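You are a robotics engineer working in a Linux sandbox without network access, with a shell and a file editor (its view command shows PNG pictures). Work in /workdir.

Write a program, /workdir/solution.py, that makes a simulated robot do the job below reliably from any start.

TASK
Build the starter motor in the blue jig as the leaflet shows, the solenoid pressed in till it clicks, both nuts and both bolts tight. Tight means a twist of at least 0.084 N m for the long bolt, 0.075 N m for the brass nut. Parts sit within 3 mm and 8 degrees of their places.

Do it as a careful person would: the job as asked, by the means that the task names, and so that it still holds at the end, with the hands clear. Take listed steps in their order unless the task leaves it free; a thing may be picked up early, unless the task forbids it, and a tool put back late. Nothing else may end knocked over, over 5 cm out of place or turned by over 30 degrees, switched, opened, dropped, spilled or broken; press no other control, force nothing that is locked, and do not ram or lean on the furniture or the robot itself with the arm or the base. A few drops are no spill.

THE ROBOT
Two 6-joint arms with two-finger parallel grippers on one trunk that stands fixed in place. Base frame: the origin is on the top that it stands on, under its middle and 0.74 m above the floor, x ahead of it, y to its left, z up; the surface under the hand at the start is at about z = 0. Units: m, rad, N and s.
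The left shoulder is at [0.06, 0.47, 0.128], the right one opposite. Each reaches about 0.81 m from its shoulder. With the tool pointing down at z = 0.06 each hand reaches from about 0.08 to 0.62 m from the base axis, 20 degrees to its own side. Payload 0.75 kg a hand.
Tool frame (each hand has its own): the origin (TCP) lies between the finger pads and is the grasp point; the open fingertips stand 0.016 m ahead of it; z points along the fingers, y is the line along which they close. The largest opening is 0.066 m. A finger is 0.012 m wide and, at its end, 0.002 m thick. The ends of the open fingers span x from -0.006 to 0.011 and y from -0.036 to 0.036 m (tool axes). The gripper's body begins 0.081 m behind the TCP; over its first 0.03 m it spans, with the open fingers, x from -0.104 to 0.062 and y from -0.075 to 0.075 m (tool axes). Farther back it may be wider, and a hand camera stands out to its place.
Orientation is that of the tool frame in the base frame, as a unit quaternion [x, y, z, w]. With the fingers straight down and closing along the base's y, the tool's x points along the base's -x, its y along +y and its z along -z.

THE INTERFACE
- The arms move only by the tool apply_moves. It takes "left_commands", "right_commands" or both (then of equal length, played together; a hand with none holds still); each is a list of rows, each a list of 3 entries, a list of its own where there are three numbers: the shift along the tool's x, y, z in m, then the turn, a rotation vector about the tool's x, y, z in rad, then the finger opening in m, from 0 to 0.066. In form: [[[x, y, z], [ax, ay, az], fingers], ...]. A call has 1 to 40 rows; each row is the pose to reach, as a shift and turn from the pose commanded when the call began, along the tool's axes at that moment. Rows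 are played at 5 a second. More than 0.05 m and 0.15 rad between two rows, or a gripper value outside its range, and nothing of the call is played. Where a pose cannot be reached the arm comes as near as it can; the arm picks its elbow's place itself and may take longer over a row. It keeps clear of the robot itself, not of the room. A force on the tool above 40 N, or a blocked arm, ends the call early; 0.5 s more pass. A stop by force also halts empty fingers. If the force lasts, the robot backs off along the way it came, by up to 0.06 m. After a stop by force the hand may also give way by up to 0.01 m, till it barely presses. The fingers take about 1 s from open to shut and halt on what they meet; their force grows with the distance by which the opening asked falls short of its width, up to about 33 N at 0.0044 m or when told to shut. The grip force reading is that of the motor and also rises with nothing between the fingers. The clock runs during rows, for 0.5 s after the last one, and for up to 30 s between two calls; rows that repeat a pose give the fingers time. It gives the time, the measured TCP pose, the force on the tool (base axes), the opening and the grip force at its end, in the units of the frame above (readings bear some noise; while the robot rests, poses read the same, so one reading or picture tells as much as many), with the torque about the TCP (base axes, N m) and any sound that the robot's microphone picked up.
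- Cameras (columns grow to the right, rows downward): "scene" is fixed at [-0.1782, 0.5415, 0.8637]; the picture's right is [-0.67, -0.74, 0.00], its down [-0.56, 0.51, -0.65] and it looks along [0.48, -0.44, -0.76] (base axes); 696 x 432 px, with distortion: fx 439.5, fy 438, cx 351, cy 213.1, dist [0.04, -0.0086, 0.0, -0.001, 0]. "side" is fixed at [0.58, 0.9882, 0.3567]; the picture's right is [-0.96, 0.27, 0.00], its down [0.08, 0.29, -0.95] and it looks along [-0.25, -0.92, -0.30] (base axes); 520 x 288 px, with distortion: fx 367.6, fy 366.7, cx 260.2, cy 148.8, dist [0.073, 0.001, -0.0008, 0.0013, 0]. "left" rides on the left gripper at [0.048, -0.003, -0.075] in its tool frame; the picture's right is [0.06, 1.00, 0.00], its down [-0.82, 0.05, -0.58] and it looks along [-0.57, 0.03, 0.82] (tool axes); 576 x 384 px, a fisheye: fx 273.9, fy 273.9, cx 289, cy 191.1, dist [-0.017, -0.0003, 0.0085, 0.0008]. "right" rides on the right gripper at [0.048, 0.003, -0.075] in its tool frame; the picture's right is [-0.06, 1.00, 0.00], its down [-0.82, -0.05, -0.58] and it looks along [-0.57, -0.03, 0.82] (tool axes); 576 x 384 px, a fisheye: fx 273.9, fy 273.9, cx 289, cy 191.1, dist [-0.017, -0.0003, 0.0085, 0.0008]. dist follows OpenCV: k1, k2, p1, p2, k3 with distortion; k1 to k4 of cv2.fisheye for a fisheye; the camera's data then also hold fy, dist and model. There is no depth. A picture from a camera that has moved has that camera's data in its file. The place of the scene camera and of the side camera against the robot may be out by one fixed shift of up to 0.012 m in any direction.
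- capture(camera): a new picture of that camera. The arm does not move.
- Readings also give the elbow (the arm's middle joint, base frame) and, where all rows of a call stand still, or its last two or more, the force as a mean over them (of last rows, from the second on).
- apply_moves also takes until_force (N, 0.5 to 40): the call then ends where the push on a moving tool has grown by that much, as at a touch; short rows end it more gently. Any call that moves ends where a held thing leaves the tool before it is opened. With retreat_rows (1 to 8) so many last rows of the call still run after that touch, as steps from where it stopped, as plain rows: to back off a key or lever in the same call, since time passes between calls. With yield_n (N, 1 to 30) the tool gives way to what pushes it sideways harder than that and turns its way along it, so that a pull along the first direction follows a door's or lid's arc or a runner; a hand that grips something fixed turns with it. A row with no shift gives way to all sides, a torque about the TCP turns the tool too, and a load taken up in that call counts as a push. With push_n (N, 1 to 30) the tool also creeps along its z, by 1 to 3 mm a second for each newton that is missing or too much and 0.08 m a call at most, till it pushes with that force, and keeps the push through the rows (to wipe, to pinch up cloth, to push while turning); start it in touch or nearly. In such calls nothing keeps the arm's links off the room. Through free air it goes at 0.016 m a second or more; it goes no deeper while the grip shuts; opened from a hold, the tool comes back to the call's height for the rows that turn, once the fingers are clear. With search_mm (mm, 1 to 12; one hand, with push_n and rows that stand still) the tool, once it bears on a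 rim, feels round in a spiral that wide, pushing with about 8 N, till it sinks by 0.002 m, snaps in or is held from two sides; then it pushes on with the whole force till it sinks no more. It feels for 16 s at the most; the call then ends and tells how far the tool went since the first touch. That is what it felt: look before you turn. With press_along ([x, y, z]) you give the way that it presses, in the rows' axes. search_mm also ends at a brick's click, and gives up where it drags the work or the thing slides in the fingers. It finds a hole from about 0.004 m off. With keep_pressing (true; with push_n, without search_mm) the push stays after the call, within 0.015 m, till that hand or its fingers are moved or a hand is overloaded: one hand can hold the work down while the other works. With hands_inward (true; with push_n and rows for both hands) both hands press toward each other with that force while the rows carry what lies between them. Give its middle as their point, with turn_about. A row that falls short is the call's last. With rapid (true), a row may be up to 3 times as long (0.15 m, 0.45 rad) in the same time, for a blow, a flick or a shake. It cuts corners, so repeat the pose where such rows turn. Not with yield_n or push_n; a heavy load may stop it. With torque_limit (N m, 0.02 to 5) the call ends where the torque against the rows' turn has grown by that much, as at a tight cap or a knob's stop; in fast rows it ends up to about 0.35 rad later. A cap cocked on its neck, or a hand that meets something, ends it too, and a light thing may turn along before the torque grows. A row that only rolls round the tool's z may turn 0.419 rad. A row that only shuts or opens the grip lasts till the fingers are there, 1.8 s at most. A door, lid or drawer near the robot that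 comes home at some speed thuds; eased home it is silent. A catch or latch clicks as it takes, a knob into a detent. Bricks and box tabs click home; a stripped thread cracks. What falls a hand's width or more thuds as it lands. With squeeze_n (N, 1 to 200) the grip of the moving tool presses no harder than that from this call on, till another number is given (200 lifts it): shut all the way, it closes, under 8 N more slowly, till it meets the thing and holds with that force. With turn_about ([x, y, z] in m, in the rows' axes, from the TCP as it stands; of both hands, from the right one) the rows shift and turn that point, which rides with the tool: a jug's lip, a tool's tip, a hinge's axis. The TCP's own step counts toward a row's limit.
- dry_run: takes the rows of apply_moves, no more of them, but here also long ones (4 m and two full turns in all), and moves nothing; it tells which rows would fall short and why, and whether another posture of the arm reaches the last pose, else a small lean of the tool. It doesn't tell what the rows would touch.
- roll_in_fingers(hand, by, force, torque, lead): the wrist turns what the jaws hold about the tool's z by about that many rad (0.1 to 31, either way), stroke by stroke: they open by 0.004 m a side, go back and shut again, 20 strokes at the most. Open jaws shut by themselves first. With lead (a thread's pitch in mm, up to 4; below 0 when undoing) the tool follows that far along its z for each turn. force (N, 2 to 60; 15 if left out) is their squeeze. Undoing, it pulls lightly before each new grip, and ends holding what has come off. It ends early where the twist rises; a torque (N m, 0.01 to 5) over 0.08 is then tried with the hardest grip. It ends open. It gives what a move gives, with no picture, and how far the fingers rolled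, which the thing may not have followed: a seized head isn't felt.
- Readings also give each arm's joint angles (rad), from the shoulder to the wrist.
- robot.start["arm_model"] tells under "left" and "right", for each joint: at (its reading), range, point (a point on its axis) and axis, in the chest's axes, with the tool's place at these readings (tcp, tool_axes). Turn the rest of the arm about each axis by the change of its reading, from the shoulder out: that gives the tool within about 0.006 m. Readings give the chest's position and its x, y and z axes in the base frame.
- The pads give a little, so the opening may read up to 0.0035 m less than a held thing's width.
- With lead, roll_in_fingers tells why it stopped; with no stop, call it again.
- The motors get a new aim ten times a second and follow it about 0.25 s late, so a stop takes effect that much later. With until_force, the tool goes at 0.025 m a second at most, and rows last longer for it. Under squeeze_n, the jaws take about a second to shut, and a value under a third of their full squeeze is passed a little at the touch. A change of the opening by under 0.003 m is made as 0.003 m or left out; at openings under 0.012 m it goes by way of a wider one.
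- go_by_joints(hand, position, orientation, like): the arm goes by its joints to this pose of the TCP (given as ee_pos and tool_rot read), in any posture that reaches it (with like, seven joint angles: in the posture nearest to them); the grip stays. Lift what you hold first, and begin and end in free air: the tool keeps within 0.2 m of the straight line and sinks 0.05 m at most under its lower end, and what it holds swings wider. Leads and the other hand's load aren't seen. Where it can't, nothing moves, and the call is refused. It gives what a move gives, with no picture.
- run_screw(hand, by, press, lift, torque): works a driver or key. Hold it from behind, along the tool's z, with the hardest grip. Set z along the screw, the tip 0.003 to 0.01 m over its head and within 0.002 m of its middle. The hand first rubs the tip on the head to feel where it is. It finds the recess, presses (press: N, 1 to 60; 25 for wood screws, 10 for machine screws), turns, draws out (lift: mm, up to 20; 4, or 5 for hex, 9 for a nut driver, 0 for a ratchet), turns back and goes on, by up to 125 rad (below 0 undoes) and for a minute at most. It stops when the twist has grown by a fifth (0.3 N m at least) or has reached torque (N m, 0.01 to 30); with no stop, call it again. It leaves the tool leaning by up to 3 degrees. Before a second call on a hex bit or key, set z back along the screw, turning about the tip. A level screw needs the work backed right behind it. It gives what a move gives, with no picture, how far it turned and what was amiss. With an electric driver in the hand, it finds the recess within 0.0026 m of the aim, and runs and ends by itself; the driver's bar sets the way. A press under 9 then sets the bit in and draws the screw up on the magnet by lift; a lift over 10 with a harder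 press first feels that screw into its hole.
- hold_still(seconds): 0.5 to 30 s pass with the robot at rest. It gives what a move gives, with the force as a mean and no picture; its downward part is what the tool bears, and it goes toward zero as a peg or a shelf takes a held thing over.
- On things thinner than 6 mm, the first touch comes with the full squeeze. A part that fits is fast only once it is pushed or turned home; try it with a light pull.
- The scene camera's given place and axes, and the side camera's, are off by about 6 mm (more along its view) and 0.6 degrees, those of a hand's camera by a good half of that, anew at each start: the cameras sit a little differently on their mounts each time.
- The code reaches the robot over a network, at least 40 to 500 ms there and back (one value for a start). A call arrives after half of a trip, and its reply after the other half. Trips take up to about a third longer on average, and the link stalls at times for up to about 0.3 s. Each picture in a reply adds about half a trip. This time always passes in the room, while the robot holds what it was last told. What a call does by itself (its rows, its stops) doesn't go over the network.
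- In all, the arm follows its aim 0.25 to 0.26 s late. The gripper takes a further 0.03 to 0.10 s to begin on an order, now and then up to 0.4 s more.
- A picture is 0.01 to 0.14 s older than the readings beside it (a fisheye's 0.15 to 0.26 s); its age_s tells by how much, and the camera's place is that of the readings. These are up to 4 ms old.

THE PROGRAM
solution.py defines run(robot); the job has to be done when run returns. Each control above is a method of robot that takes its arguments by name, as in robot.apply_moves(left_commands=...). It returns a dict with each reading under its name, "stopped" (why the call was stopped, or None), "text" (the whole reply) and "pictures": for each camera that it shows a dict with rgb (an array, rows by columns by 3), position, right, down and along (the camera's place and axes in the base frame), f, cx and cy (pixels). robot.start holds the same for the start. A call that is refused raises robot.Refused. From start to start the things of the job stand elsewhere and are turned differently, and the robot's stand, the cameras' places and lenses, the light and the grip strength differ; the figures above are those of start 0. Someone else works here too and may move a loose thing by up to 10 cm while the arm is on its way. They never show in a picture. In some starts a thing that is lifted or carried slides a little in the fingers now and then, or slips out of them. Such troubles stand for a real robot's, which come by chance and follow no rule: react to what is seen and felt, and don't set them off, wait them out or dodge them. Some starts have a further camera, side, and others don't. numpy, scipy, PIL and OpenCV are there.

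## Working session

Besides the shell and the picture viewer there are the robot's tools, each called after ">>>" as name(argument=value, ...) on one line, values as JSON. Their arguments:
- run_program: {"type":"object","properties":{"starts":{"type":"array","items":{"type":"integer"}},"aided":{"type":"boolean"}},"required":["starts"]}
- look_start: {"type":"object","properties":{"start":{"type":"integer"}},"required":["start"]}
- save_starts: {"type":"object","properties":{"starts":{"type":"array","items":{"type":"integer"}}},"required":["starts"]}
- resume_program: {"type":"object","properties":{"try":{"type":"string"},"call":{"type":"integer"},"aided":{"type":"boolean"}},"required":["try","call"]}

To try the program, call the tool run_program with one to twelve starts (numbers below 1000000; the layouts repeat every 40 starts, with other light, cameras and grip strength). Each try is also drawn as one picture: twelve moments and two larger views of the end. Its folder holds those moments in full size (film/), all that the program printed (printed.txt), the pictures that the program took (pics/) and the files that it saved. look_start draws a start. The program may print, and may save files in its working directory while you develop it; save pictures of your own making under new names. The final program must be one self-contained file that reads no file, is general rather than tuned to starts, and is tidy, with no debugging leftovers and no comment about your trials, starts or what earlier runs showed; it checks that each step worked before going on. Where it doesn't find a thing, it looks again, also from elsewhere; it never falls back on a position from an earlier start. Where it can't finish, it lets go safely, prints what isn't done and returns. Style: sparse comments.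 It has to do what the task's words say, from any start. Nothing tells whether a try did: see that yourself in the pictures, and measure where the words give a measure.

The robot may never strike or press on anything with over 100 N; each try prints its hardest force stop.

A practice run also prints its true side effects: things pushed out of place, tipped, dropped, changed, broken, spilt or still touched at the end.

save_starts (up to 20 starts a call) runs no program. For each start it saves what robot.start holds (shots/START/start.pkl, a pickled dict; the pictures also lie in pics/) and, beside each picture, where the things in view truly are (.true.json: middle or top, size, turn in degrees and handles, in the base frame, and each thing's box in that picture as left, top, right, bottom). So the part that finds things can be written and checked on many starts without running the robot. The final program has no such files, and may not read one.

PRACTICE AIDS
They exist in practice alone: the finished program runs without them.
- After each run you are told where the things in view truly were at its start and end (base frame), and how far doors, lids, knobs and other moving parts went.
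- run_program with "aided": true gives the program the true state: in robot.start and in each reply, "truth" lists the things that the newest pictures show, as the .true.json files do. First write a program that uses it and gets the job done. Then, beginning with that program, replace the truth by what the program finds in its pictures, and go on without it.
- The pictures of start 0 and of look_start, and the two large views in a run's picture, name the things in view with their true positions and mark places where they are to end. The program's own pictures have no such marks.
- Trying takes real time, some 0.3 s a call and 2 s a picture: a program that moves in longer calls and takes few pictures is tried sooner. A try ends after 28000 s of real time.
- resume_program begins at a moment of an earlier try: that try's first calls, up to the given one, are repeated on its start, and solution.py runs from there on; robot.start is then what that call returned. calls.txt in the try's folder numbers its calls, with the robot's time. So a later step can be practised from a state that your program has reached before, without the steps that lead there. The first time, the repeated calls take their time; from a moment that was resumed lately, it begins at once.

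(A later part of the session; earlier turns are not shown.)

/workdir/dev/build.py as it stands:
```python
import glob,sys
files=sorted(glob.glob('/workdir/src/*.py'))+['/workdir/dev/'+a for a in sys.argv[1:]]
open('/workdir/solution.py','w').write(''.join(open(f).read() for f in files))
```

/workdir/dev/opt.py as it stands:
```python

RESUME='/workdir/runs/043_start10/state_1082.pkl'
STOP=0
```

```bash
cd /workdir; ls; wc -l src/* dev/*.py; cat dev/go.sh
```

```text
dev
pics
runs
shots
solution.py
src
start0
tmp
   107 src/a_geom.py
   205 src/b_solid.py
   163 src/c_models.py
   239 src/d_vision.py
   278 src/e_arm.py
   191 src/f_room.py
   146 src/g_look.py
   244 src/h_plan.py
   255 src/i_skills.py
   136 src/j_screws.py
    80 src/l_job.py
    21 dev/b1.py
    38 dev/b2.py
    46 dev/b3.py
     3 dev/build.py
    70 dev/bundle.py
    85 dev/calib.py
    35 dev/core0.py
    52 dev/core1.py
    18 dev/e1.py
    34 dev/e2.py
    25 dev/e3.py
    48 dev/e4.py
    81 dev/hook.py
    11 dev/k1.py
    24 dev/k2.py
    21 dev/kin0.py
    15 dev/leaf.py
    21 dev/lib.py
     7 dev/off.py
     3 dev/opt.py
    15 dev/ov.py
    15 dev/p1.py
     7 dev/refit.py
    17 dev/show.py
     6 dev/sub.py
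     7 dev/t1.py
    12 dev/t2.py
     7 dev/t3.py
     6 dev/t4.py
    10 dev/t5.py
    18 dev/t6.py
     4 dev/t7.py
    17 dev/t8.py
    24 dev/tpl.py
    55 dev/util.py
    16 dev/v1.py
     6 dev/v2.py
    36 dev/wcam.py
    28 dev/x1.py
    16 dev/x2.py
    18 dev/x3.py
    20 dev/x4.py
    28 dev/x5.py
    15 dev/x6.py
  3105 total
#!/bin/bash
# go.sh RUN CALL extra-python files...
echo -e "\nRESUME=$( [ "$1" = - ] && echo None || echo "'$(ls -d /workdir/runs/$1* | head -1)/state_$2.pkl'")\n$3" > /workdir/dev/opt.py
shift 3; python3 /workdir/dev/build.py hook.py "$@" opt.py; python3 -c "import ast;ast.parse(open('/workdir/solution.py').read())"
```

```bash
cd /workdir; cat src/a_geom.py src/b_solid.py src/c_models.py
```

```text
"""Builds the geared starter motor in the blue jig.

Every thing is found by fitting a solid model to the edges in the pictures. Lengths are in
metres, except in the model tables, which are in millimetres. Poses are 4 x 4 matrices.
"""
import functools

import cv2
import numpy as np
from scipy import ndimage
from scipy.sparse.csgraph import dijkstra
from scipy.spatial import ConvexHull, cKDTree
from scipy.spatial.transform import Rotation

cv2.setNumThreads(1)
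MM = 1e-3
DEG = np.pi / 180
EX, EY, EZ = np.eye(3)


# ---------------------------------------------------------------- geometry

def unit(v):
    v = np.asarray(v, float)
    return v / np.maximum(np.linalg.norm(v, axis=-1, keepdims=True), 1e-12)


def norm(v):
    return float(np.linalg.norm(v))


def wrap(angle, period=2 * np.pi):
    return (angle + period / 2) % period - period / 2


def pose(place=(0, 0, 0), axes=None):
    T = np.eye(4)
    T[:3, 3] = place
    if axes is not None:
        T[:3, :3] = axes
    return T


def shift(x=0.0, y=0.0, z=0.0):
    return pose((x, y, z))


def turn(vector):
    return pose(axes=cv2.Rodrigues(np.asarray(vector, float))[0])


def rx(a):
    return turn(a * EX)


def ry(a):
    return turn(a * EY)


def rz(a):
    return turn(a * EZ)


def inv(T):
    back = np.swapaxes(T, -1, -2).copy()
    back[..., :3, 3] = -np.einsum('...i,...ij->...j', T[..., :3, 3], T[..., :3, :3])
    back[..., 3, :3] = 0
    return back


def apply(T, points):
    return np.asarray(points) @ np.swapaxes(T[..., :3, :3], -1, -2) + (T[:3, 3] if T.ndim == 2 else T[..., None, :3, 3])


def twist(xi):
    return pose(xi[:3], turn(xi[3:])[:3, :3])


def untwist(T):
    return np.r_[T[:3, 3], Rotation.from_matrix(T[:3, :3]).as_rotvec()]


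def adjoint(T):
    A = np.zeros((6, 6))
    A[:3, :3] = A[3:, 3:] = T[:3, :3]
    A[:3, 3:] = np.cross(T[:3, 3], T[:3, :3].T).T
    return A


def heading(v):
    return float(np.arctan2(v[1], v[0]))


def between(a, b):
    """The shortest turn that takes direction a to direction b."""
    axis = np.cross(a, b)
    return turn(unit(axis + 1e-9 * EX) * np.arctan2(norm(axis), np.dot(a, b)))


def lean_of(T):
    return float(np.arccos(np.clip(T[2, 2], -1, 1)))


def upright(T):
    """The pose with its z axis stood up, at the same place."""
    return pose(T[:3, 3], between(T[:3, 2], EZ)[:3, :3] @ T[:3, :3])


# ---------------------------------------------------------------- solid models

DARK, STEEL, BRASS, COPPER, CREAM, BLUE, WOOD, GOLD, OLIVE, WHITE = range(1, 11)
CUT = 0


def spaced(a, b, step):
    n = max(1, int(round(norm(b - a) / step)))
    return a + (b - a) * ((np.arange(n) + 0.5) / n)[:, None]


class Turned:
    """An outline of (radius, height) pairs, anticlockwise, spun about an upright axis."""

    def __init__(self, stuff, outline, at=(0, 0)):
        self.stuff, self.outline, self.at = stuff, np.array(outline, float), np.array(at, float)
        r, low, high = self.outline[:, 0].max(), self.outline[:, 1].min(), self.outline[:, 1].max()
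        self.box = np.array([[*(self.at - r), low], [*(self.at + r), high]])

    def holds(self, x, y, z):
        r, inside = np.hypot(x - self.at[0], y - self.at[1]), False
        for (r0, z0), (r1, z1) in zip(self.outline, np.roll(self.outline, -1, 0)):
            if z0 != z1 and r0 + r1 > 0:
                inside = inside ^ (((z0 > z) != (z1 > z)) & (r < r0 + (z - z0) * (r1 - r0) / (z1 - z0)))
        return inside

    def edges(self, step):
        ends = np.roll(self.outline, -1, 0)
        normals = unit((ends - self.outline)[:, ::-1] * [1, -1])

        def spun(rz_pair, angle):
            return np.c_[rz_pair[0] * np.cos(angle), rz_pair[0] * np.sin(angle), np.full(len(angle), rz_pair[1])]

        centre = np.r_[self.at, 0]
        for k, (a, b) in enumerate(zip(self.outline, ends)):
            if a[0] > 0:
                t = np.linspace(0, 2 * np.pi, max(14, int(2 * np.pi * a[0] / step)), endpoint=False)
                yield spun(a, t) + centre, spun((1, 0), t + np.pi / 2), spun(normals[k - 1], t), spun(normals[k], t)
            if normals[k, 0] > 0.3 and norm(b - a) > 1.6:
                t = np.linspace(0, 2 * np.pi, 40, endpoint=False)
                for p in spaced(a, b, step):
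                    yield (spun(p, t) + centre, spun(unit(b - a), t),
                           spun(normals[k], t - t[1] / 2), spun(normals[k], t + t[1] / 2))


class Convex:
    """The convex hull of some corners."""

    def __init__(self, stuff, corners):
        self.stuff, self.hull = stuff, ConvexHull(corners)
        self.planes = np.unique(self.hull.equations.round(6), axis=0)
        self.box = np.array([self.hull.min_bound, self.hull.max_bound])

    def holds(self, x, y, z):
        inside = True
        for a, b, c, d in sorted(self.planes, key=lambda plane: abs(plane[2])):
            inside = inside & (a * x + b * y + d + (c * z if c else 0) < 0)
        return inside

    def edges(self, step):
        hull = self.hull
        for i, others in enumerate(hull.neighbors):
            for k, j in enumerate(others):
                n1, n2 = hull.equations[i, :3], hull.equations[j, :3]
                if i < j and n1 @ n2 < 0.9999:
                    a, b = hull.points[np.delete(hull.simplices[i], k)]
                    p = spaced(a, b, step)
                    yield p, *(np.tile(v, (len(p), 1)) for v in (unit(b - a), n1, n2))


def tube(stuff, outer, z0, z1, inner=0, at=(0, 0)):
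    return Turned(stuff, [(inner, z0), (outer, z0), (outer, z1), (inner, z1)], at)


def polar(r, degrees):
    return r * np.cos(degrees * DEG), r * np.sin(degrees * DEG)


def prism(stuff, corners, z0, z1):
    return Convex(stuff, [(x, y, z) for x, y in corners for z in (z0, z1)])


def plate(stuff, discs, z0, z1):
    """A flat piece stretched round some (x, y, radius) discs."""
    rim = [np.add((x, y), polar(r, a)) for x, y, r in discs
           for a in np.linspace(0, 360, 4 * int(np.clip(r * 0.6, 4, 16)), endpoint=False)]
    return prism(stuff, rim, z0, z1)


def block(stuff, x0, x1, y0, y1, z0, z1, rounded=0, degrees=0):
    corners = [(x, y) for x in (x0 + rounded, x1 - rounded) for y in (y0 + rounded, y1 - rounded)]
    corners = np.array(corners) @ rz(degrees * DEG)[:2, :2].T
    return plate(stuff, [(x, y, rounded) for x, y in corners], z0, z1) if rounded else prism(stuff, corners, z0, z1)


def hexagon(stuff, flats, z0, z1, at=(0, 0)):
    return prism(stuff, [np.add(at, polar(flats / np.sqrt(3), a)) for a in range(0, 360, 60)], z0, z1)


def wire(stuff, r, *points):
    pieces = []
        across = between(EZ, unit(np.subtract(b, a)))[:3, :2]
        ring = np.array([across @ polar(r, angle) for angle in range(0, 360, 30)])
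        pieces.append(Convex(stuff, np.r_[ring + a, ring + b]))
    return pieces


class Shape:
    """Solids added, or cut away, in order; keeps sampled edges, a skin and a voxel grid."""

    def __init__(self, solids, step=2.0, cell=1.0, paint=None):
        self.solids = solids
        boxes = np.array([s.box for s in solids if s.stuff])
        low, high = boxes[:, 0].min(0), boxes[:, 1].max(0)
        self.low, self.high, self.cell = low * MM, high * MM, cell * MM
        self.middle, self.radius = (low + high) / 2 * MM, norm(high - low) / 2 * MM
        self._sample_edges(step)
        self._fill_grid(low, high, cell, step)
        if paint:
            self.skin_stuff[paint.holds(*self.skin.T / MM)] = paint.stuff

    def _holds(self, points):
        inside = np.zeros(len(points), bool)
        for s in self.solids:
            near = np.flatnonzero(((points > s.box[0]) & (points < s.box[1])).all(1))
            inside[near[s.holds(*points[near].T)]] = s.stuff != CUT
        return inside

    def _sample_edges(self, step):
        P, T, A, B = (np.concatenate(x) for x in zip(*(e for s in self.solids for e in s.edges(step))))
        dot = (A * B).sum(1)
        crease = dot < np.cos(32 * DEG)
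        signs = np.array([(1, 1), (1, -1), (-1, 1), (-1, -1)])
        filled = []
        for a, b in signs:
            way = unit((a - b * dot)[:, None] * A + (b - a * dot)[:, None] * B)
            filled.append(self._holds(P + 0.3 * way))
        filled = np.array(filled).T
        count = filled.sum(1)
        facing = np.where((count == 1)[:, None], -signs[filled.argmax(1)], signs[filled.argmin(1)])
        facing[~crease] = 1
        keep = np.where(crease, count % 2 == 1, filled[:, 3] & ~filled[:, 0])
        _, first = np.unique(np.c_[P / 0.3, np.abs(T) * 2].round()[keep], axis=0, return_index=True)
        keep = np.flatnonzero(keep)[np.random.default_rng(0).permutation(first)]
        self.points, self.tangents = (P[keep] * MM).astype('f4'), T[keep].astype('f4')
        self.faces = np.array([A * facing[:, :1], B * facing[:, 1:]], 'f4')[:, keep]
        self.crease = crease[keep]

    def _fill_grid(self, low, high, cell, step):
        axes = [np.arange(a - 1.5 * cell + 0.01, b + 2 * cell, cell) for a, b in zip(low, high)]
        self.origin = np.array([a[0] for a in axes]) * MM
        self.grid = np.zeros([len(a) for a in axes], np.uint8)
        for s in self.solids:
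            part = tuple(slice(*np.searchsorted(a, span)) for a, span in zip(axes, s.box.T))
            inside = s.holds(*np.ix_(*(a[k] for a, k in zip(axes, part))))
            self.grid[part][np.broadcast_to(inside, self.grid[part].shape)] = s.stuff
        full = self.grid > 0
        self.centre = self.origin + np.array(ndimage.center_of_mass(full)) * self.cell
        cells = np.argwhere(full & ~ndimage.binary_erosion(full))
        self.surface = cKDTree(self.origin + cells * self.cell)
        cells = cells[np.random.default_rng(0).permutation(len(cells))]
        cells = cells[np.sort(np.unique((cells * cell / step / 1.25).astype(int), axis=0, return_index=True)[1])]
        around = np.argwhere(np.ones((3, 3, 3))) - 1
        self.skin_normals = unit(-sum(full[tuple((cells + k).T)][:, None] * k for k in around))
        self.skin_stuff = self.grid[tuple(cells.T)]
        self.skin = self.origin + (cells + 0.5 * self.skin_normals) * self.cell

    def resting(self, up):
        """The pose, over the origin, in which it comes to rest if set down with this side up."""
        rng, arms = np.random.default_rng(0), self.centre - self.points
        for size in [0.002] * 2 + [0.02] * 90 + [0.004] * 8:
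            ups = unit(np.r_[[up], up + rng.normal(0, size, (12, 3))])
            heights = (arms @ ups.T).max(0)
            heights[0] -= 0.002 * size
            up = ups[heights.argmin()]
        return shift(z=heights.min()) @ between(up, EZ) @ pose(-self.centre)

    def distance(self, points, most):
        """How far points in the shape's frame are from it, up to most; below zero inside."""
        cells = np.clip(((points - self.origin) / self.cell + 0.5).astype(int), 0, np.array(self.grid.shape) - 1)
        away = np.minimum(self.surface.query(points, distance_upper_bound=most + self.cell)[0], most + self.cell)
        return np.where(self.grid[tuple(cells.T)] > 0, -away, away) - 0.5 * self.cell

    def hides(self, points, eye):
        """Which of the points this shape hides from the eye; all in the shape's frame."""
        start = ((points - self.origin) / self.cell + 0.5).astype('f4')
        way = unit(eye - points).astype('f4') + np.float32(1e-9)
        size = np.array(self.grid.shape, 'f4')
        t0, t1 = (0.01 - start) / way, (size - 0.01 - start) / way
        enter = np.maximum(np.minimum(t0, t1).max(1), 0)
        leave = np.minimum(np.maximum(t0, t1).min(1), np.linalg.norm(eye - points, axis=1) / self.cell)
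        hidden = np.zeros(len(points), bool)
        live = np.flatnonzero(enter < leave)
        steps = np.arange(24, dtype='f4')
        while len(live):
            t = np.minimum(enter[live, None] + steps, leave[live, None].astype('f4'))
            i, j, k = ((start[live, a, None] + way[live, a, None] * t).astype(np.int32) for a in range(3))
            hit = self.grid[i, j, k].any(1)
            hidden[live[hit]] = True
            enter[live] += len(steps)
            live = live[~hit & (enter[live] < leave[live])]
        return hidden


PINS = [polar(51.8, 180), polar(51.8, -54.4)]
EARS = [(0, 42), (0, -42)]
SIDE_BORE = (63.9, 0)
STUDS = [(2.1, 15.9), (2.1, -15.9)]
PLANET_PINS = [polar(15.2, a) for a in (90, 210, 330)]
EYE = (63.9 + 2.1, 15.9)


def finger(side):
    """One finger in the tool's axes, with the inner face of its tip at y = 0."""
    def piece(*corners):
        faces = [(x, 0.098 * (16 - z), 0.9 + 24.9 * (16 - max(z, -35)) / 50, z) for x, z in corners]
        return Convex(DARK, [(x, side * y, z) for x, inner, outer, z in faces for y in (inner, outer)])

    knee, back = (17.5, -37), (-22.3, -37)
    return Shape([piece((-3.1, 16), (7.6, 16), knee, back),
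                  piece(knee, (25, -44), (26, -49), (23, -53), (-25.5, -53), back),
                  piece((19, -53), (19, -81), (-19, -81), (-19, -53))], 1.2, 1)


def make_fingerp():
    return finger(1)


def make_fingerm():
    return finger(-1)


def make_jig():
    return Shape([
        block(BLUE, -94.8, 105, -65.9, 60, 0, 7.8, rounded=7.9),
        block(BLUE, -65.5, 59.9, -49.4, -40.1, 7.8, 46.3), block(BLUE, -65.5, 59.9, 34.4, 43.7, 7.8, 46.3),
        block(BLUE, -69.7, 63.9, -55.9, 48.1, 46.3, 53.7, rounded=6), tube(CUT, 28.3, 46.3, 53.7),
        *[Turned(STEEL, [(0, 53.7), (4, 53.7), (4, 59.6), (2.4, 62.4), (0, 62.4)], at) for at in PINS],
        *[tube(STEEL, 6.8, 7.8, 9, at=(x, y)) for x in (-83, 93.2) for y in (-54.1, 48.1)]], 3, 1.5)


def make_nose():
    return Shape([
        tube(STEEL, 24.7, 0, 12), plate(STEEL, [(0, 0, 39.9), *[(x, y, 11.2) for x, y in PINS]], 12, 19.3),
        tube(STEEL, 35.2, 19.3, 56.2), plate(STEEL, [(0, 0, 36.8), (*SIDE_BORE, 29)], 56.2, 66.5),
        *[plate(STEEL, [(x, y, 7.8), (x, y * 0.75, 10.9)], 56.2, 66.5) for x, y in EARS],
        tube(STEEL, 23.7, 40.1, 56.2, at=SIDE_BORE), tube(STEEL, 1.8, 66.5, 70.8, at=(84.9, 0)),
        Turned(CUT, [(0, 0), (16.7, 0), (16.7, 31.5), (22, 31.5), (26.8, 29.8), (26.8, 53.6), (30.5, 53.6),
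                     (30.5, 66.5), (0, 66.5)]),
        tube(CUT, 15.2, 57.6, 66.5, at=SIDE_BORE), tube(CUT, 11.8, 41.2, 57.6, at=SIDE_BORE),
        *[tube(CUT, 4.9, 12, 19.3, at=at) for at in PINS], *[tube(CUT, 3.5, 56.2, 66.5, at=at) for at in EARS]])


def make_pinion():
    return Shape([
        tube(DARK, 11.3, 0, 24.8), tube(DARK, 7.8, 24.8, 32.1),
        Turned(OLIVE, [(0, 32.1), (15.8, 32.1), (19.6, 35.2), (19.6, 55.8), (18.1, 58.3), (0, 58.3)]),
        tube(STEEL, 12.9, 58.3, 76),
        Turned(CUT, [(0, 0), (5.9, 0), (5.9, 73.5), (8, 76), (0, 76)])], 1.5, 0.7)


def make_ring():
    return Shape([
        tube(CREAM, 30, 0, 25), tube(CUT, 27.4, 22, 25), tube(CUT, 24.2, 4.2, 22),
        tube(CUT, 6.5, 0, 4.2)], 1.5, 0.7)


def make_carrier():
    return Shape([
        tube(STEEL, 5.5, 0, 61), tube(STEEL, 21.9, 61, 64.7),
        *[Turned(STEEL, [(0, 64.7), (2.9, 64.7), (2.9, 75.3), (2.9 - 1.2, 75.3 + 1.3), (0, 75.3 + 1.3)], at)
          for at in PLANET_PINS]], 1.2, 0.6)


def make_planet():
    return Shape([tube(DARK, 9.9, 0, 12), Turned(COPPER, [(2.4, 0), (5, 0), (5, 12.4), (2.4, 12.4)]),
                  tube(CUT, 2.4, 0, 13)], 1, 0.5)


def make_bearing():
    return Shape([tube(WHITE, 26.9, 0, 2), tube(WHITE, 10.5, 2, 10.5),
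                  Turned(CUT, [(0, 0), (6.8, 0), (6.8, 7.5), (8.1, 10.5), (0, 10.5)])], 1.5, 0.5)


def make_armature():
    return Shape([
        tube(DARK, 5.4, 0, 12.5), tube(STEEL, 5.6, 12.5, 24.5),
        Turned(COPPER, [(0, 24.5), (14.8, 24.5), (19.1, 27.6), (22.1, 33.4), (0, 33.4)]), tube(STEEL, 22.2, 33.4, 71.9),
        Turned(COPPER, [(0, 71.9), (20.1, 71.9), (20.6, 79), (13.9, 87.6), (13.9, 107.2), (0, 107.2)]),
        Turned(STEEL, [(0, 107.2), (3.9, 107.2), (3.9, 119), (4.1, 120), (0, 120)])], 1.5, 0.7)


def make_barrel():
    return Shape([tube(DARK, 32.6, 0, 90, 30.1), tube(DARK, 30.1, 22.9, 68.1, 23.4)], 2, 0.8)


def make_plunger():
    return Shape([Turned(STEEL, [(0, 0), (10.9 - 1.5, 0), (10.9, 1.5), (10.9, 42.5), (10.9 - 1.5, 44), (0, 44)])], 1.2, 0.6)


def make_solenoid():
    return Shape([
        tube(STEEL, 14.4, 0, 6.4, 11.5),
        Turned(GOLD, [(0, 6.4), (26.4 - 1, 6.4), (26.4, 6.4 + 1), (26.4, 62.6), (24.8, 64.8), (0, 64.8)]),
        Turned(DARK, [(0, 64.8), (24.8, 64.8), (24.8, 74.1), (23.4, 75.8), (0, 75.8)]),
        *[tube(DARK, 7.7, 75.8, 79.4, at=at) for at in STUDS],
        *[Turned(COPPER, [(0, 79.4), (3.9, 79.4), (3.9, 96.1), (2.7, 97.7), (0, 97.7)], at) for at in STUDS],
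        block(BRASS, 12.8, 12.8 + 1, -3, 3, 75.8, 84.7), tube(CUT, 2.3, 6.4, 11, at=(21.1, 0))], 1.5, 0.7,
        paint=prism(WHITE, [polar(r, a) for r in (24, 40) for a in (-135, -45)], 41, 61.5))


def make_brushes():
    holders = ((OLIVE, 45), (DARK, 135), (OLIVE, 225), (DARK, 315))
    pigtail = [(21.8, -0.5, 11.9), (21.6, 9.3, 14.8), (13.8, 21.6, 3.7)]
    return Shape([
        tube(OLIVE, 32.8, 0, 2.8, 15.2), tube(DARK, 29.6, -4.2, 0, 26),
        *[block(stuff, 16.8, 27.8, -5.8, 5.8, 2.8, 11.9, degrees=angle) for stuff, angle in holders],
        *[piece for _, angle in holders[:3] for piece in wire(COPPER, 1.3, *apply(rz(angle * DEG), pigtail))],
        block(DARK, 25.3, 39.2, -5.4, 5.4, 4.8, 12.3, degrees=6.7),
        *wire(DARK, 2.6, (39, 5, 9), (44.3, 5.9, 5.8), (47.2, 8, -8.4), (54, 11.7, -12.2)),
        tube(COPPER, 8.5, -15.4, -15.4 + 1.2, 5.3, at=EYE)], 1.5, 0.6)


def make_cover():
    notch = (-30, 55.9)
    return Shape([
        tube(DARK, 35.4, 0, 22.9, 33.3), prism(CUT, [(0, 0), *[polar(60, a) for a in notch]], 0, 22.9),
        *[block(DARK, 33.3, 35.4, 0, side, 0, 22.9, degrees=a) for a, side in zip(notch, (-0.8, 0.8))],
        Turned(DARK, [(0, 22.9), (35.4, 22.9), (35.4, 23.2), (10.1, 25.6), (10.1, 37.5), (0, 37.5)]),
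        *[tube(DARK, 7.4, 5.3, 24.5, 4.2, at) for at in EARS]], 1.5, 0.7)


def make_nut():
    return Shape([Turned(BRASS, [(0, 0), (8.4, 0), (8.4, 0.2), (6, 2.5), (0, 2.6)]), hexagon(BRASS, 12.5, 1, 9.1), tube(CUT, 4.1, 0, 9.1)], 0.8, 0.4)


def make_bolt():
    return Shape([tube(STEEL, 2.5, 0, 125.4), tube(STEEL, 6.7, 125.4, 125.4 + 1.5), hexagon(STEEL, 10.4, 125.4 + 1.5, 134)], 1, 0.5)


def make_palm():
    return Shape([block(DARK, -24, 24, -78, 78, -112, -80), block(DARK, -30, 30, -32, 32, -260, -112),
                  block(DARK, 24, 64, -14, 14, -100, -66), block(DARK, -106, -30, -42, 42, -150, -104)], 12, 4)


def make_rack():
    return Shape([block(WOOD, -30, 30, -115, 115, 0, 42),
                  *[tube(CUT, r, 4, 42, at=(0, y)) for y, r in ((-78, 13), (0, 7), (78, 7))]], 4, 2)


def make_pad():
    return Shape([block(WOOD, -38, 38, -38, 38, 0, 24)], 3, 2)


def make_stand():
    return Shape([block(WOOD, -45, 45, -28, 28, 0, 42),
                  *[tube(CUT, 3.5, 4, 42, at=(x, 0)) for x in (-22, 22)]], 3, 1.5)


def make_leaflet():
    return Shape([Convex(WHITE, [(x, y, z) for x, z in ((0, 0), (155, 260), (175, 260), (175, 0)) for y in (-200, 200)])], 20, 8)


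@functools.cache
def shape_of(name):
    return globals()['make_' + name]()
```

```bash
cd /workdir; cat src/d_vision.py
```

```text
# ---------------------------------------------------------------- pictures and model fitting

class Picture:
    def __init__(self, data):
        self.rgb = np.asarray(data['rgb'], np.uint8)
        self.size = np.array(self.rgb.shape[1::-1])
        self.focal = np.array([data['f'], data.get('fy', data['f'])])
        self.centre = np.array([data['cx'], data['cy']])
        self.dist = np.array(data.get('dist', np.zeros(5)), float)
        self.fisheye = data.get('model') == 'fisheye'
        axes = np.array([data['right'], data['down'], data['along']]).T
        self.given = pose(data['position'], Rotation.from_matrix(axes).as_matrix())
        self.blocked = np.zeros(self.rgb.shape[:2], np.uint8)
        if self.fisheye:
            self.blocked += 1
            cv2.circle(self.blocked, tuple(int(c) for c in self.centre), 280, 0, -1)

    def slopes(self):
        tone = np.sqrt(cv2.GaussianBlur(self.rgb.astype('f4'), (0, 0), 0.7) + 6) * 20
        tone = cv2.transform(tone, np.array([[0.3, 0.5, 0.2], [0.7, 0, -0.7], [-0.4, 0.8, -0.4]], 'f4'))
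        return [cv2.Scharr(tone, -1, *d, scale=1 / 32) for d in ((1, 0), (0, 1))]

    def ridges(self):
        """Edge strength (0 to 255), blurred and sharp, for each of eight directions of the normal."""
        gx, gy = self.slopes
        xx, xy, yy = (np.einsum('ijk,ijk->ij', a, b) for a, b in ((gx, gx), (gx, gy), (gy, gy)))
        maps = np.zeros((2, 8, *xx.shape), np.uint8)
        for i, (c, s) in enumerate(polar(1, 22.5 * i) for i in range(8)):
            across = float(c * c) * xx + float(2 * c * s) * xy + float(s * s) * yy
            g = np.sqrt(np.maximum(2.5 * across - 1.5 * (xx + yy), 0))
            g = (255 * g / (g + 5)).astype(np.uint8)
            maps[:, i] = cv2.GaussianBlur(cv2.dilate(g, None), (0, 0), 1.8), g
        maps[:, :, self.blocked > 0] = maps[:, :, [0, -1]] = maps[:, :, :, [0, -1]] = 40
        return maps

    def strength(self, pixels, normals, sharp):
        """Mean edge strength, 0 to 1, of outlines given as (..., n, 2) pixels."""
        ways = np.round(np.arctan2(normals[..., 1], normals[..., 0]) * 8 / np.pi).astype(int) % 8
        u, v = (np.clip((pixels[..., a] + 0.5).astype(int), 0, self.size[a] - 1) for a in (0, 1))
        return self.ridges[int(sharp)][ways, v, u].mean(-1) / 255

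    def pixels(self, points):
        """Pixels of points given in the camera's frame."""
        x, y, z = np.moveaxis(points, -1, 0)
        k = self.dist
        if self.fisheye:
            r = np.maximum(np.hypot(x, y), 1e-9)
            angle = np.minimum(np.arctan2(r, z), 1.5)
            a2 = angle * angle
            scale = angle * (1 + a2 * (k[0] + a2 * (k[1] + a2 * (k[2] + a2 * k[3])))) / r
            return np.stack([x * scale, y * scale], -1) * self.focal + self.centre
        z = np.maximum(z, 0.4 * np.hypot(x, y) + 1e-9)
        x, y = x / z, y / z
        r2 = np.minimum(x * x + y * y, 1.5)
        scale = 1 + r2 * (k[0] + r2 * (k[1] + r2 * k[4]))
        return np.stack([x * scale + 2 * k[2] * x * y + k[3] * (r2 + 2 * x * x),
                         y * scale + 2 * k[3] * x * y + k[2] * (r2 + 2 * y * y)], -1) * self.focal + self.centre

    def rays(self, pixels):
        """Unit directions of pixels in the camera's frame."""
        want = flat = (np.asarray(pixels, float) - self.centre) / self.focal
        for _ in range(4):
            r = np.maximum(np.linalg.norm(flat, axis=-1, keepdims=True), 1e-9)
            rays = np.concatenate([flat * np.sin(r) / r, np.cos(r)] if self.fisheye else [flat, r * 0 + 1], -1)
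            flat = flat + want - (self.pixels(rays) - self.centre) / self.focal
        return unit(rays)

    def shows(self, pixels):
        inside = ((pixels > 2) & (pixels < self.size - 3)).all(-1)
        u, v = np.moveaxis(np.where(inside[..., None], pixels + 0.5, 0).astype(int), -1, 0)
        return inside & (self.blocked[v, u] == 0)

    def contrast(self, pixels, normals):
        """Strength of the edges that cross the normals at these (n, m, 2) pixels."""
        where = pixels.astype('f4')
        gx, gy = (cv2.remap(g, where, None, cv2.INTER_LINEAR) for g in self.slopes)
        nx, ny = normals.T.astype('f4')[:, :, None, None]
        across, along = gx * nx + gy * ny, gy * nx - gx * ny
        return np.sqrt(np.maximum((across * across - 1.5 * along * along).sum(-1), 0))


def in_sight(picture, shape, M, points, normals, screens):
    """Which surface points of a shape at M (camera frame) the picture shows."""
    seen = picture.shows(picture.pixels(apply(M, points)))
    lifted = points + normals * shape.cell * 1.1
    for other, N in [(shape, M), *screens]:
        k = np.flatnonzero(seen)
        back = inv(N)
        seen[k] = ~other.hides(apply(back @ M, lifted[k]), back[:3, 3])
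    return seen


def outline(picture, shape, M, screens=(), most=400):
    """Indices of the shape's edge samples that should show as edges."""
    eye = inv(M)[:3, 3].astype('f4')
    a, b = np.einsum('fij,ij->fi', shape.faces, eye - shape.points)
    k = np.flatnonzero(np.where(shape.crease, (a > 0) | (b > 0), a * b < 0))
    k = k[picture.shows(picture.pixels(apply(M, shape.points[k])))][:3 * most]
    return k[in_sight(picture, shape, M, shape.points[k], unit(shape.faces[:, k].sum(0)), screens)][:most]


def across_edges(picture, shape, M, k):
    """Pixels of edge samples, the normals there, and how a twist of the shape moves the pixels."""
    points = shape.points[k].astype(float)
    steps = np.r_[np.zeros((1, 3)), np.eye(3) * 1e-5][:, None]
    pixels = picture.pixels(apply(M, points + steps))
    motion = np.moveaxis(pixels[1:] - pixels[0], 0, -1) / 1e-5
    along = unit(np.einsum('npa,na->np', motion, shape.tangents[k]))
    return pixels[0], along[:, ::-1] * [1, -1], np.concatenate([motion, np.cross(points[:, None], motion)], -1)


class Guess:
    """A pose to be fitted, with its spread (m and rad) about a pivot, along the outer frame's axes."""

    def __init__(self, T, place, angle, pivot=(0, 0, 0)):
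        self.T = self.prior = T
        A = adjoint(pose(-apply(T, pivot)) @ T)
        self.weight = A.T @ np.diag(np.r_[np.ones(3) / place, np.ones(3) / angle] ** 2) @ A
        self.spread = np.linalg.inv(self.weight)

    def moved(self):
        return untwist(inv(self.prior) @ self.T)


class Sight:
    """A shape in a picture. Both poses are chains of matrices and guesses, multiplied in order."""

    def __init__(self, picture, camera, shape, place, screens=(), trust=1.0):
        self.picture, self.camera, self.shape, self.place = picture, camera, shape, place
        self.screens, self.trust = screens, trust
        self.k = np.zeros(0, int)

    @staticmethod
    def product(chain):
        T = np.eye(4)
        for link in chain:
            T = T @ (link.T if isinstance(link, Guess) else link)
        return T

    def relative(self):
        return inv(self.product(self.camera)) @ self.product(self.place)

    def levers(self):
        """For each guess, the twist of the shape (own frame) per twist of the guess."""
        back = inv(self.product(self.place))
        for chain, sign in ((self.place, 1), (self.camera, -1)):
            for i, link in enumerate(chain):
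                if isinstance(link, Guess):
                    yield link, sign * adjoint(back @ self.product(chain[:i + 1]))

    def choose(self):
        view = inv(self.product(self.camera))
        screens = [(shape, view @ self.product(chain)) for shape, chain in self.screens]
        self.k = outline(self.picture, self.shape, self.relative(), screens)

    def search(self, reach):
        """Finds the edges within reach pixels of each sample."""
        pixels, normals, motion = across_edges(self.picture, self.shape, self.relative(), self.k)
        self.J = np.einsum('np,npa->na', normals, motion)
        steps = np.arange(-reach - 1, reach + 2.0)
        g = self.picture.contrast(pixels[:, None] + steps[:, None] * normals[:, None], normals)
        a, b, c = g[:, :-2], g[:, 1:-1], g[:, 2:]
        peak = (b > a) & (b >= c)
        self.offsets = steps[1:-1] + peak * 0.5 * (a - c) / np.minimum(a - 2 * b + c, -1e-6)
        self.strength = peak * b * b / (b * b + 16) * np.sqrt(b / (b.max(1, keepdims=True) + 1e-6))

    def pull(self, moved, blur):
        gap = self.offsets - moved[:, None]
        w = self.strength * np.exp(-0.5 * (gap / blur) ** 2)
        total = w.sum(1) + 1e-9
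        return (w * gap).sum(1) / total, total / (total + 0.25)

    def match(self):
        """The share of the expected edges that are there, 0 to 1."""
        if len(self.k) < 8:
            return 0.0
        self.search(3)
        return float(np.minimum((self.strength * np.exp(-0.5 * (self.offsets / 0.9) ** 2)).sum(1), 1).mean())


def fit(sights, guesses, blurs=(4, 2.5, 1.5, 1, 0.7)):
    """Moves the guesses until the model edges lie on the picture's, from coarse to fine."""
    slot = {id(g): slice(6 * i, 6 * i + 6) for i, g in enumerate(guesses)}
    n = 6 * len(guesses)
    for stage, blur in enumerate(blurs):
        rows = []
        for s in sights:
            if stage in (0, 2):
                s.choose()
            if len(s.k) >= 8:
                s.search(int(2.5 * blur + 2))
                A = np.zeros((6, n))
                for guess, lever in s.levers():
                    if id(guess) in slot:
                        A[:, slot[id(guess)]] += lever
                rows.append((s, s.J @ A))
        away = np.concatenate([g.moved() for g in guesses])
        prior = np.zeros((n, n))
        for g in guesses:
            prior[slot[id(g)], slot[id(g)]] = g.weight
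        x, H = np.zeros(n), prior
        for _ in range(4):
            H, b = prior.copy(), -prior @ (away + x)
            for s, J in rows:
                gap, w = s.pull(J @ x, blur)
                w = w * s.trust * min(0.5, 60 / len(w)) / (0.15 + 0.3 * blur * blur)
                H += (J.T * w) @ J
                b += J.T @ (w * gap)
            x += np.linalg.solve(H, b)
        spread = np.linalg.inv(H)
        for g in guesses:
            g.T = g.T @ twist(x[slot[id(g)]])
            g.spread = spread[slot[id(g)], slot[id(g)]]


def hunt(sights, guess, draws=3000):
    """Moves a guess to the best of many poses drawn from its spread."""
    root, rows = np.linalg.cholesky(guess.spread), []
    for s in sights:
        levers = [lever for link, lever in s.levers() if link is guess]
        if levers:
            s.choose()
        if levers and len(s.k) >= 8:
            pixels, normals, motion = across_edges(s.picture, s.shape, s.relative(), s.k[:100])
            rows.append((s.picture, pixels.astype('f4'), normals, (motion @ sum(levers) @ root).astype('f4')))
    if not rows:
        return
    rng = np.random.default_rng(0)
    x = rng.normal(0, 1.3, (draws, 6)).astype('f4')
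    x[0] = 0
    for size in (0.5, 0.3, 0.15, 0.07, 0):
        score = sum(len(pixels) * picture.strength(pixels + np.tensordot(x, motion, (1, 2)), normals, size < 0.2)
                    for picture, pixels, normals, motion in rows) / sum(len(row[1]) for row in rows)
        best = x[np.argsort(0.003 * (x * x).sum(1) - score)[:20]]
        x = np.r_[best, best.repeat(draws // 80, 0) + rng.normal(0, size, (draws // 80 * 20, 6))].astype('f4')
    guess.T = guess.T @ twist(root @ best[0])
```

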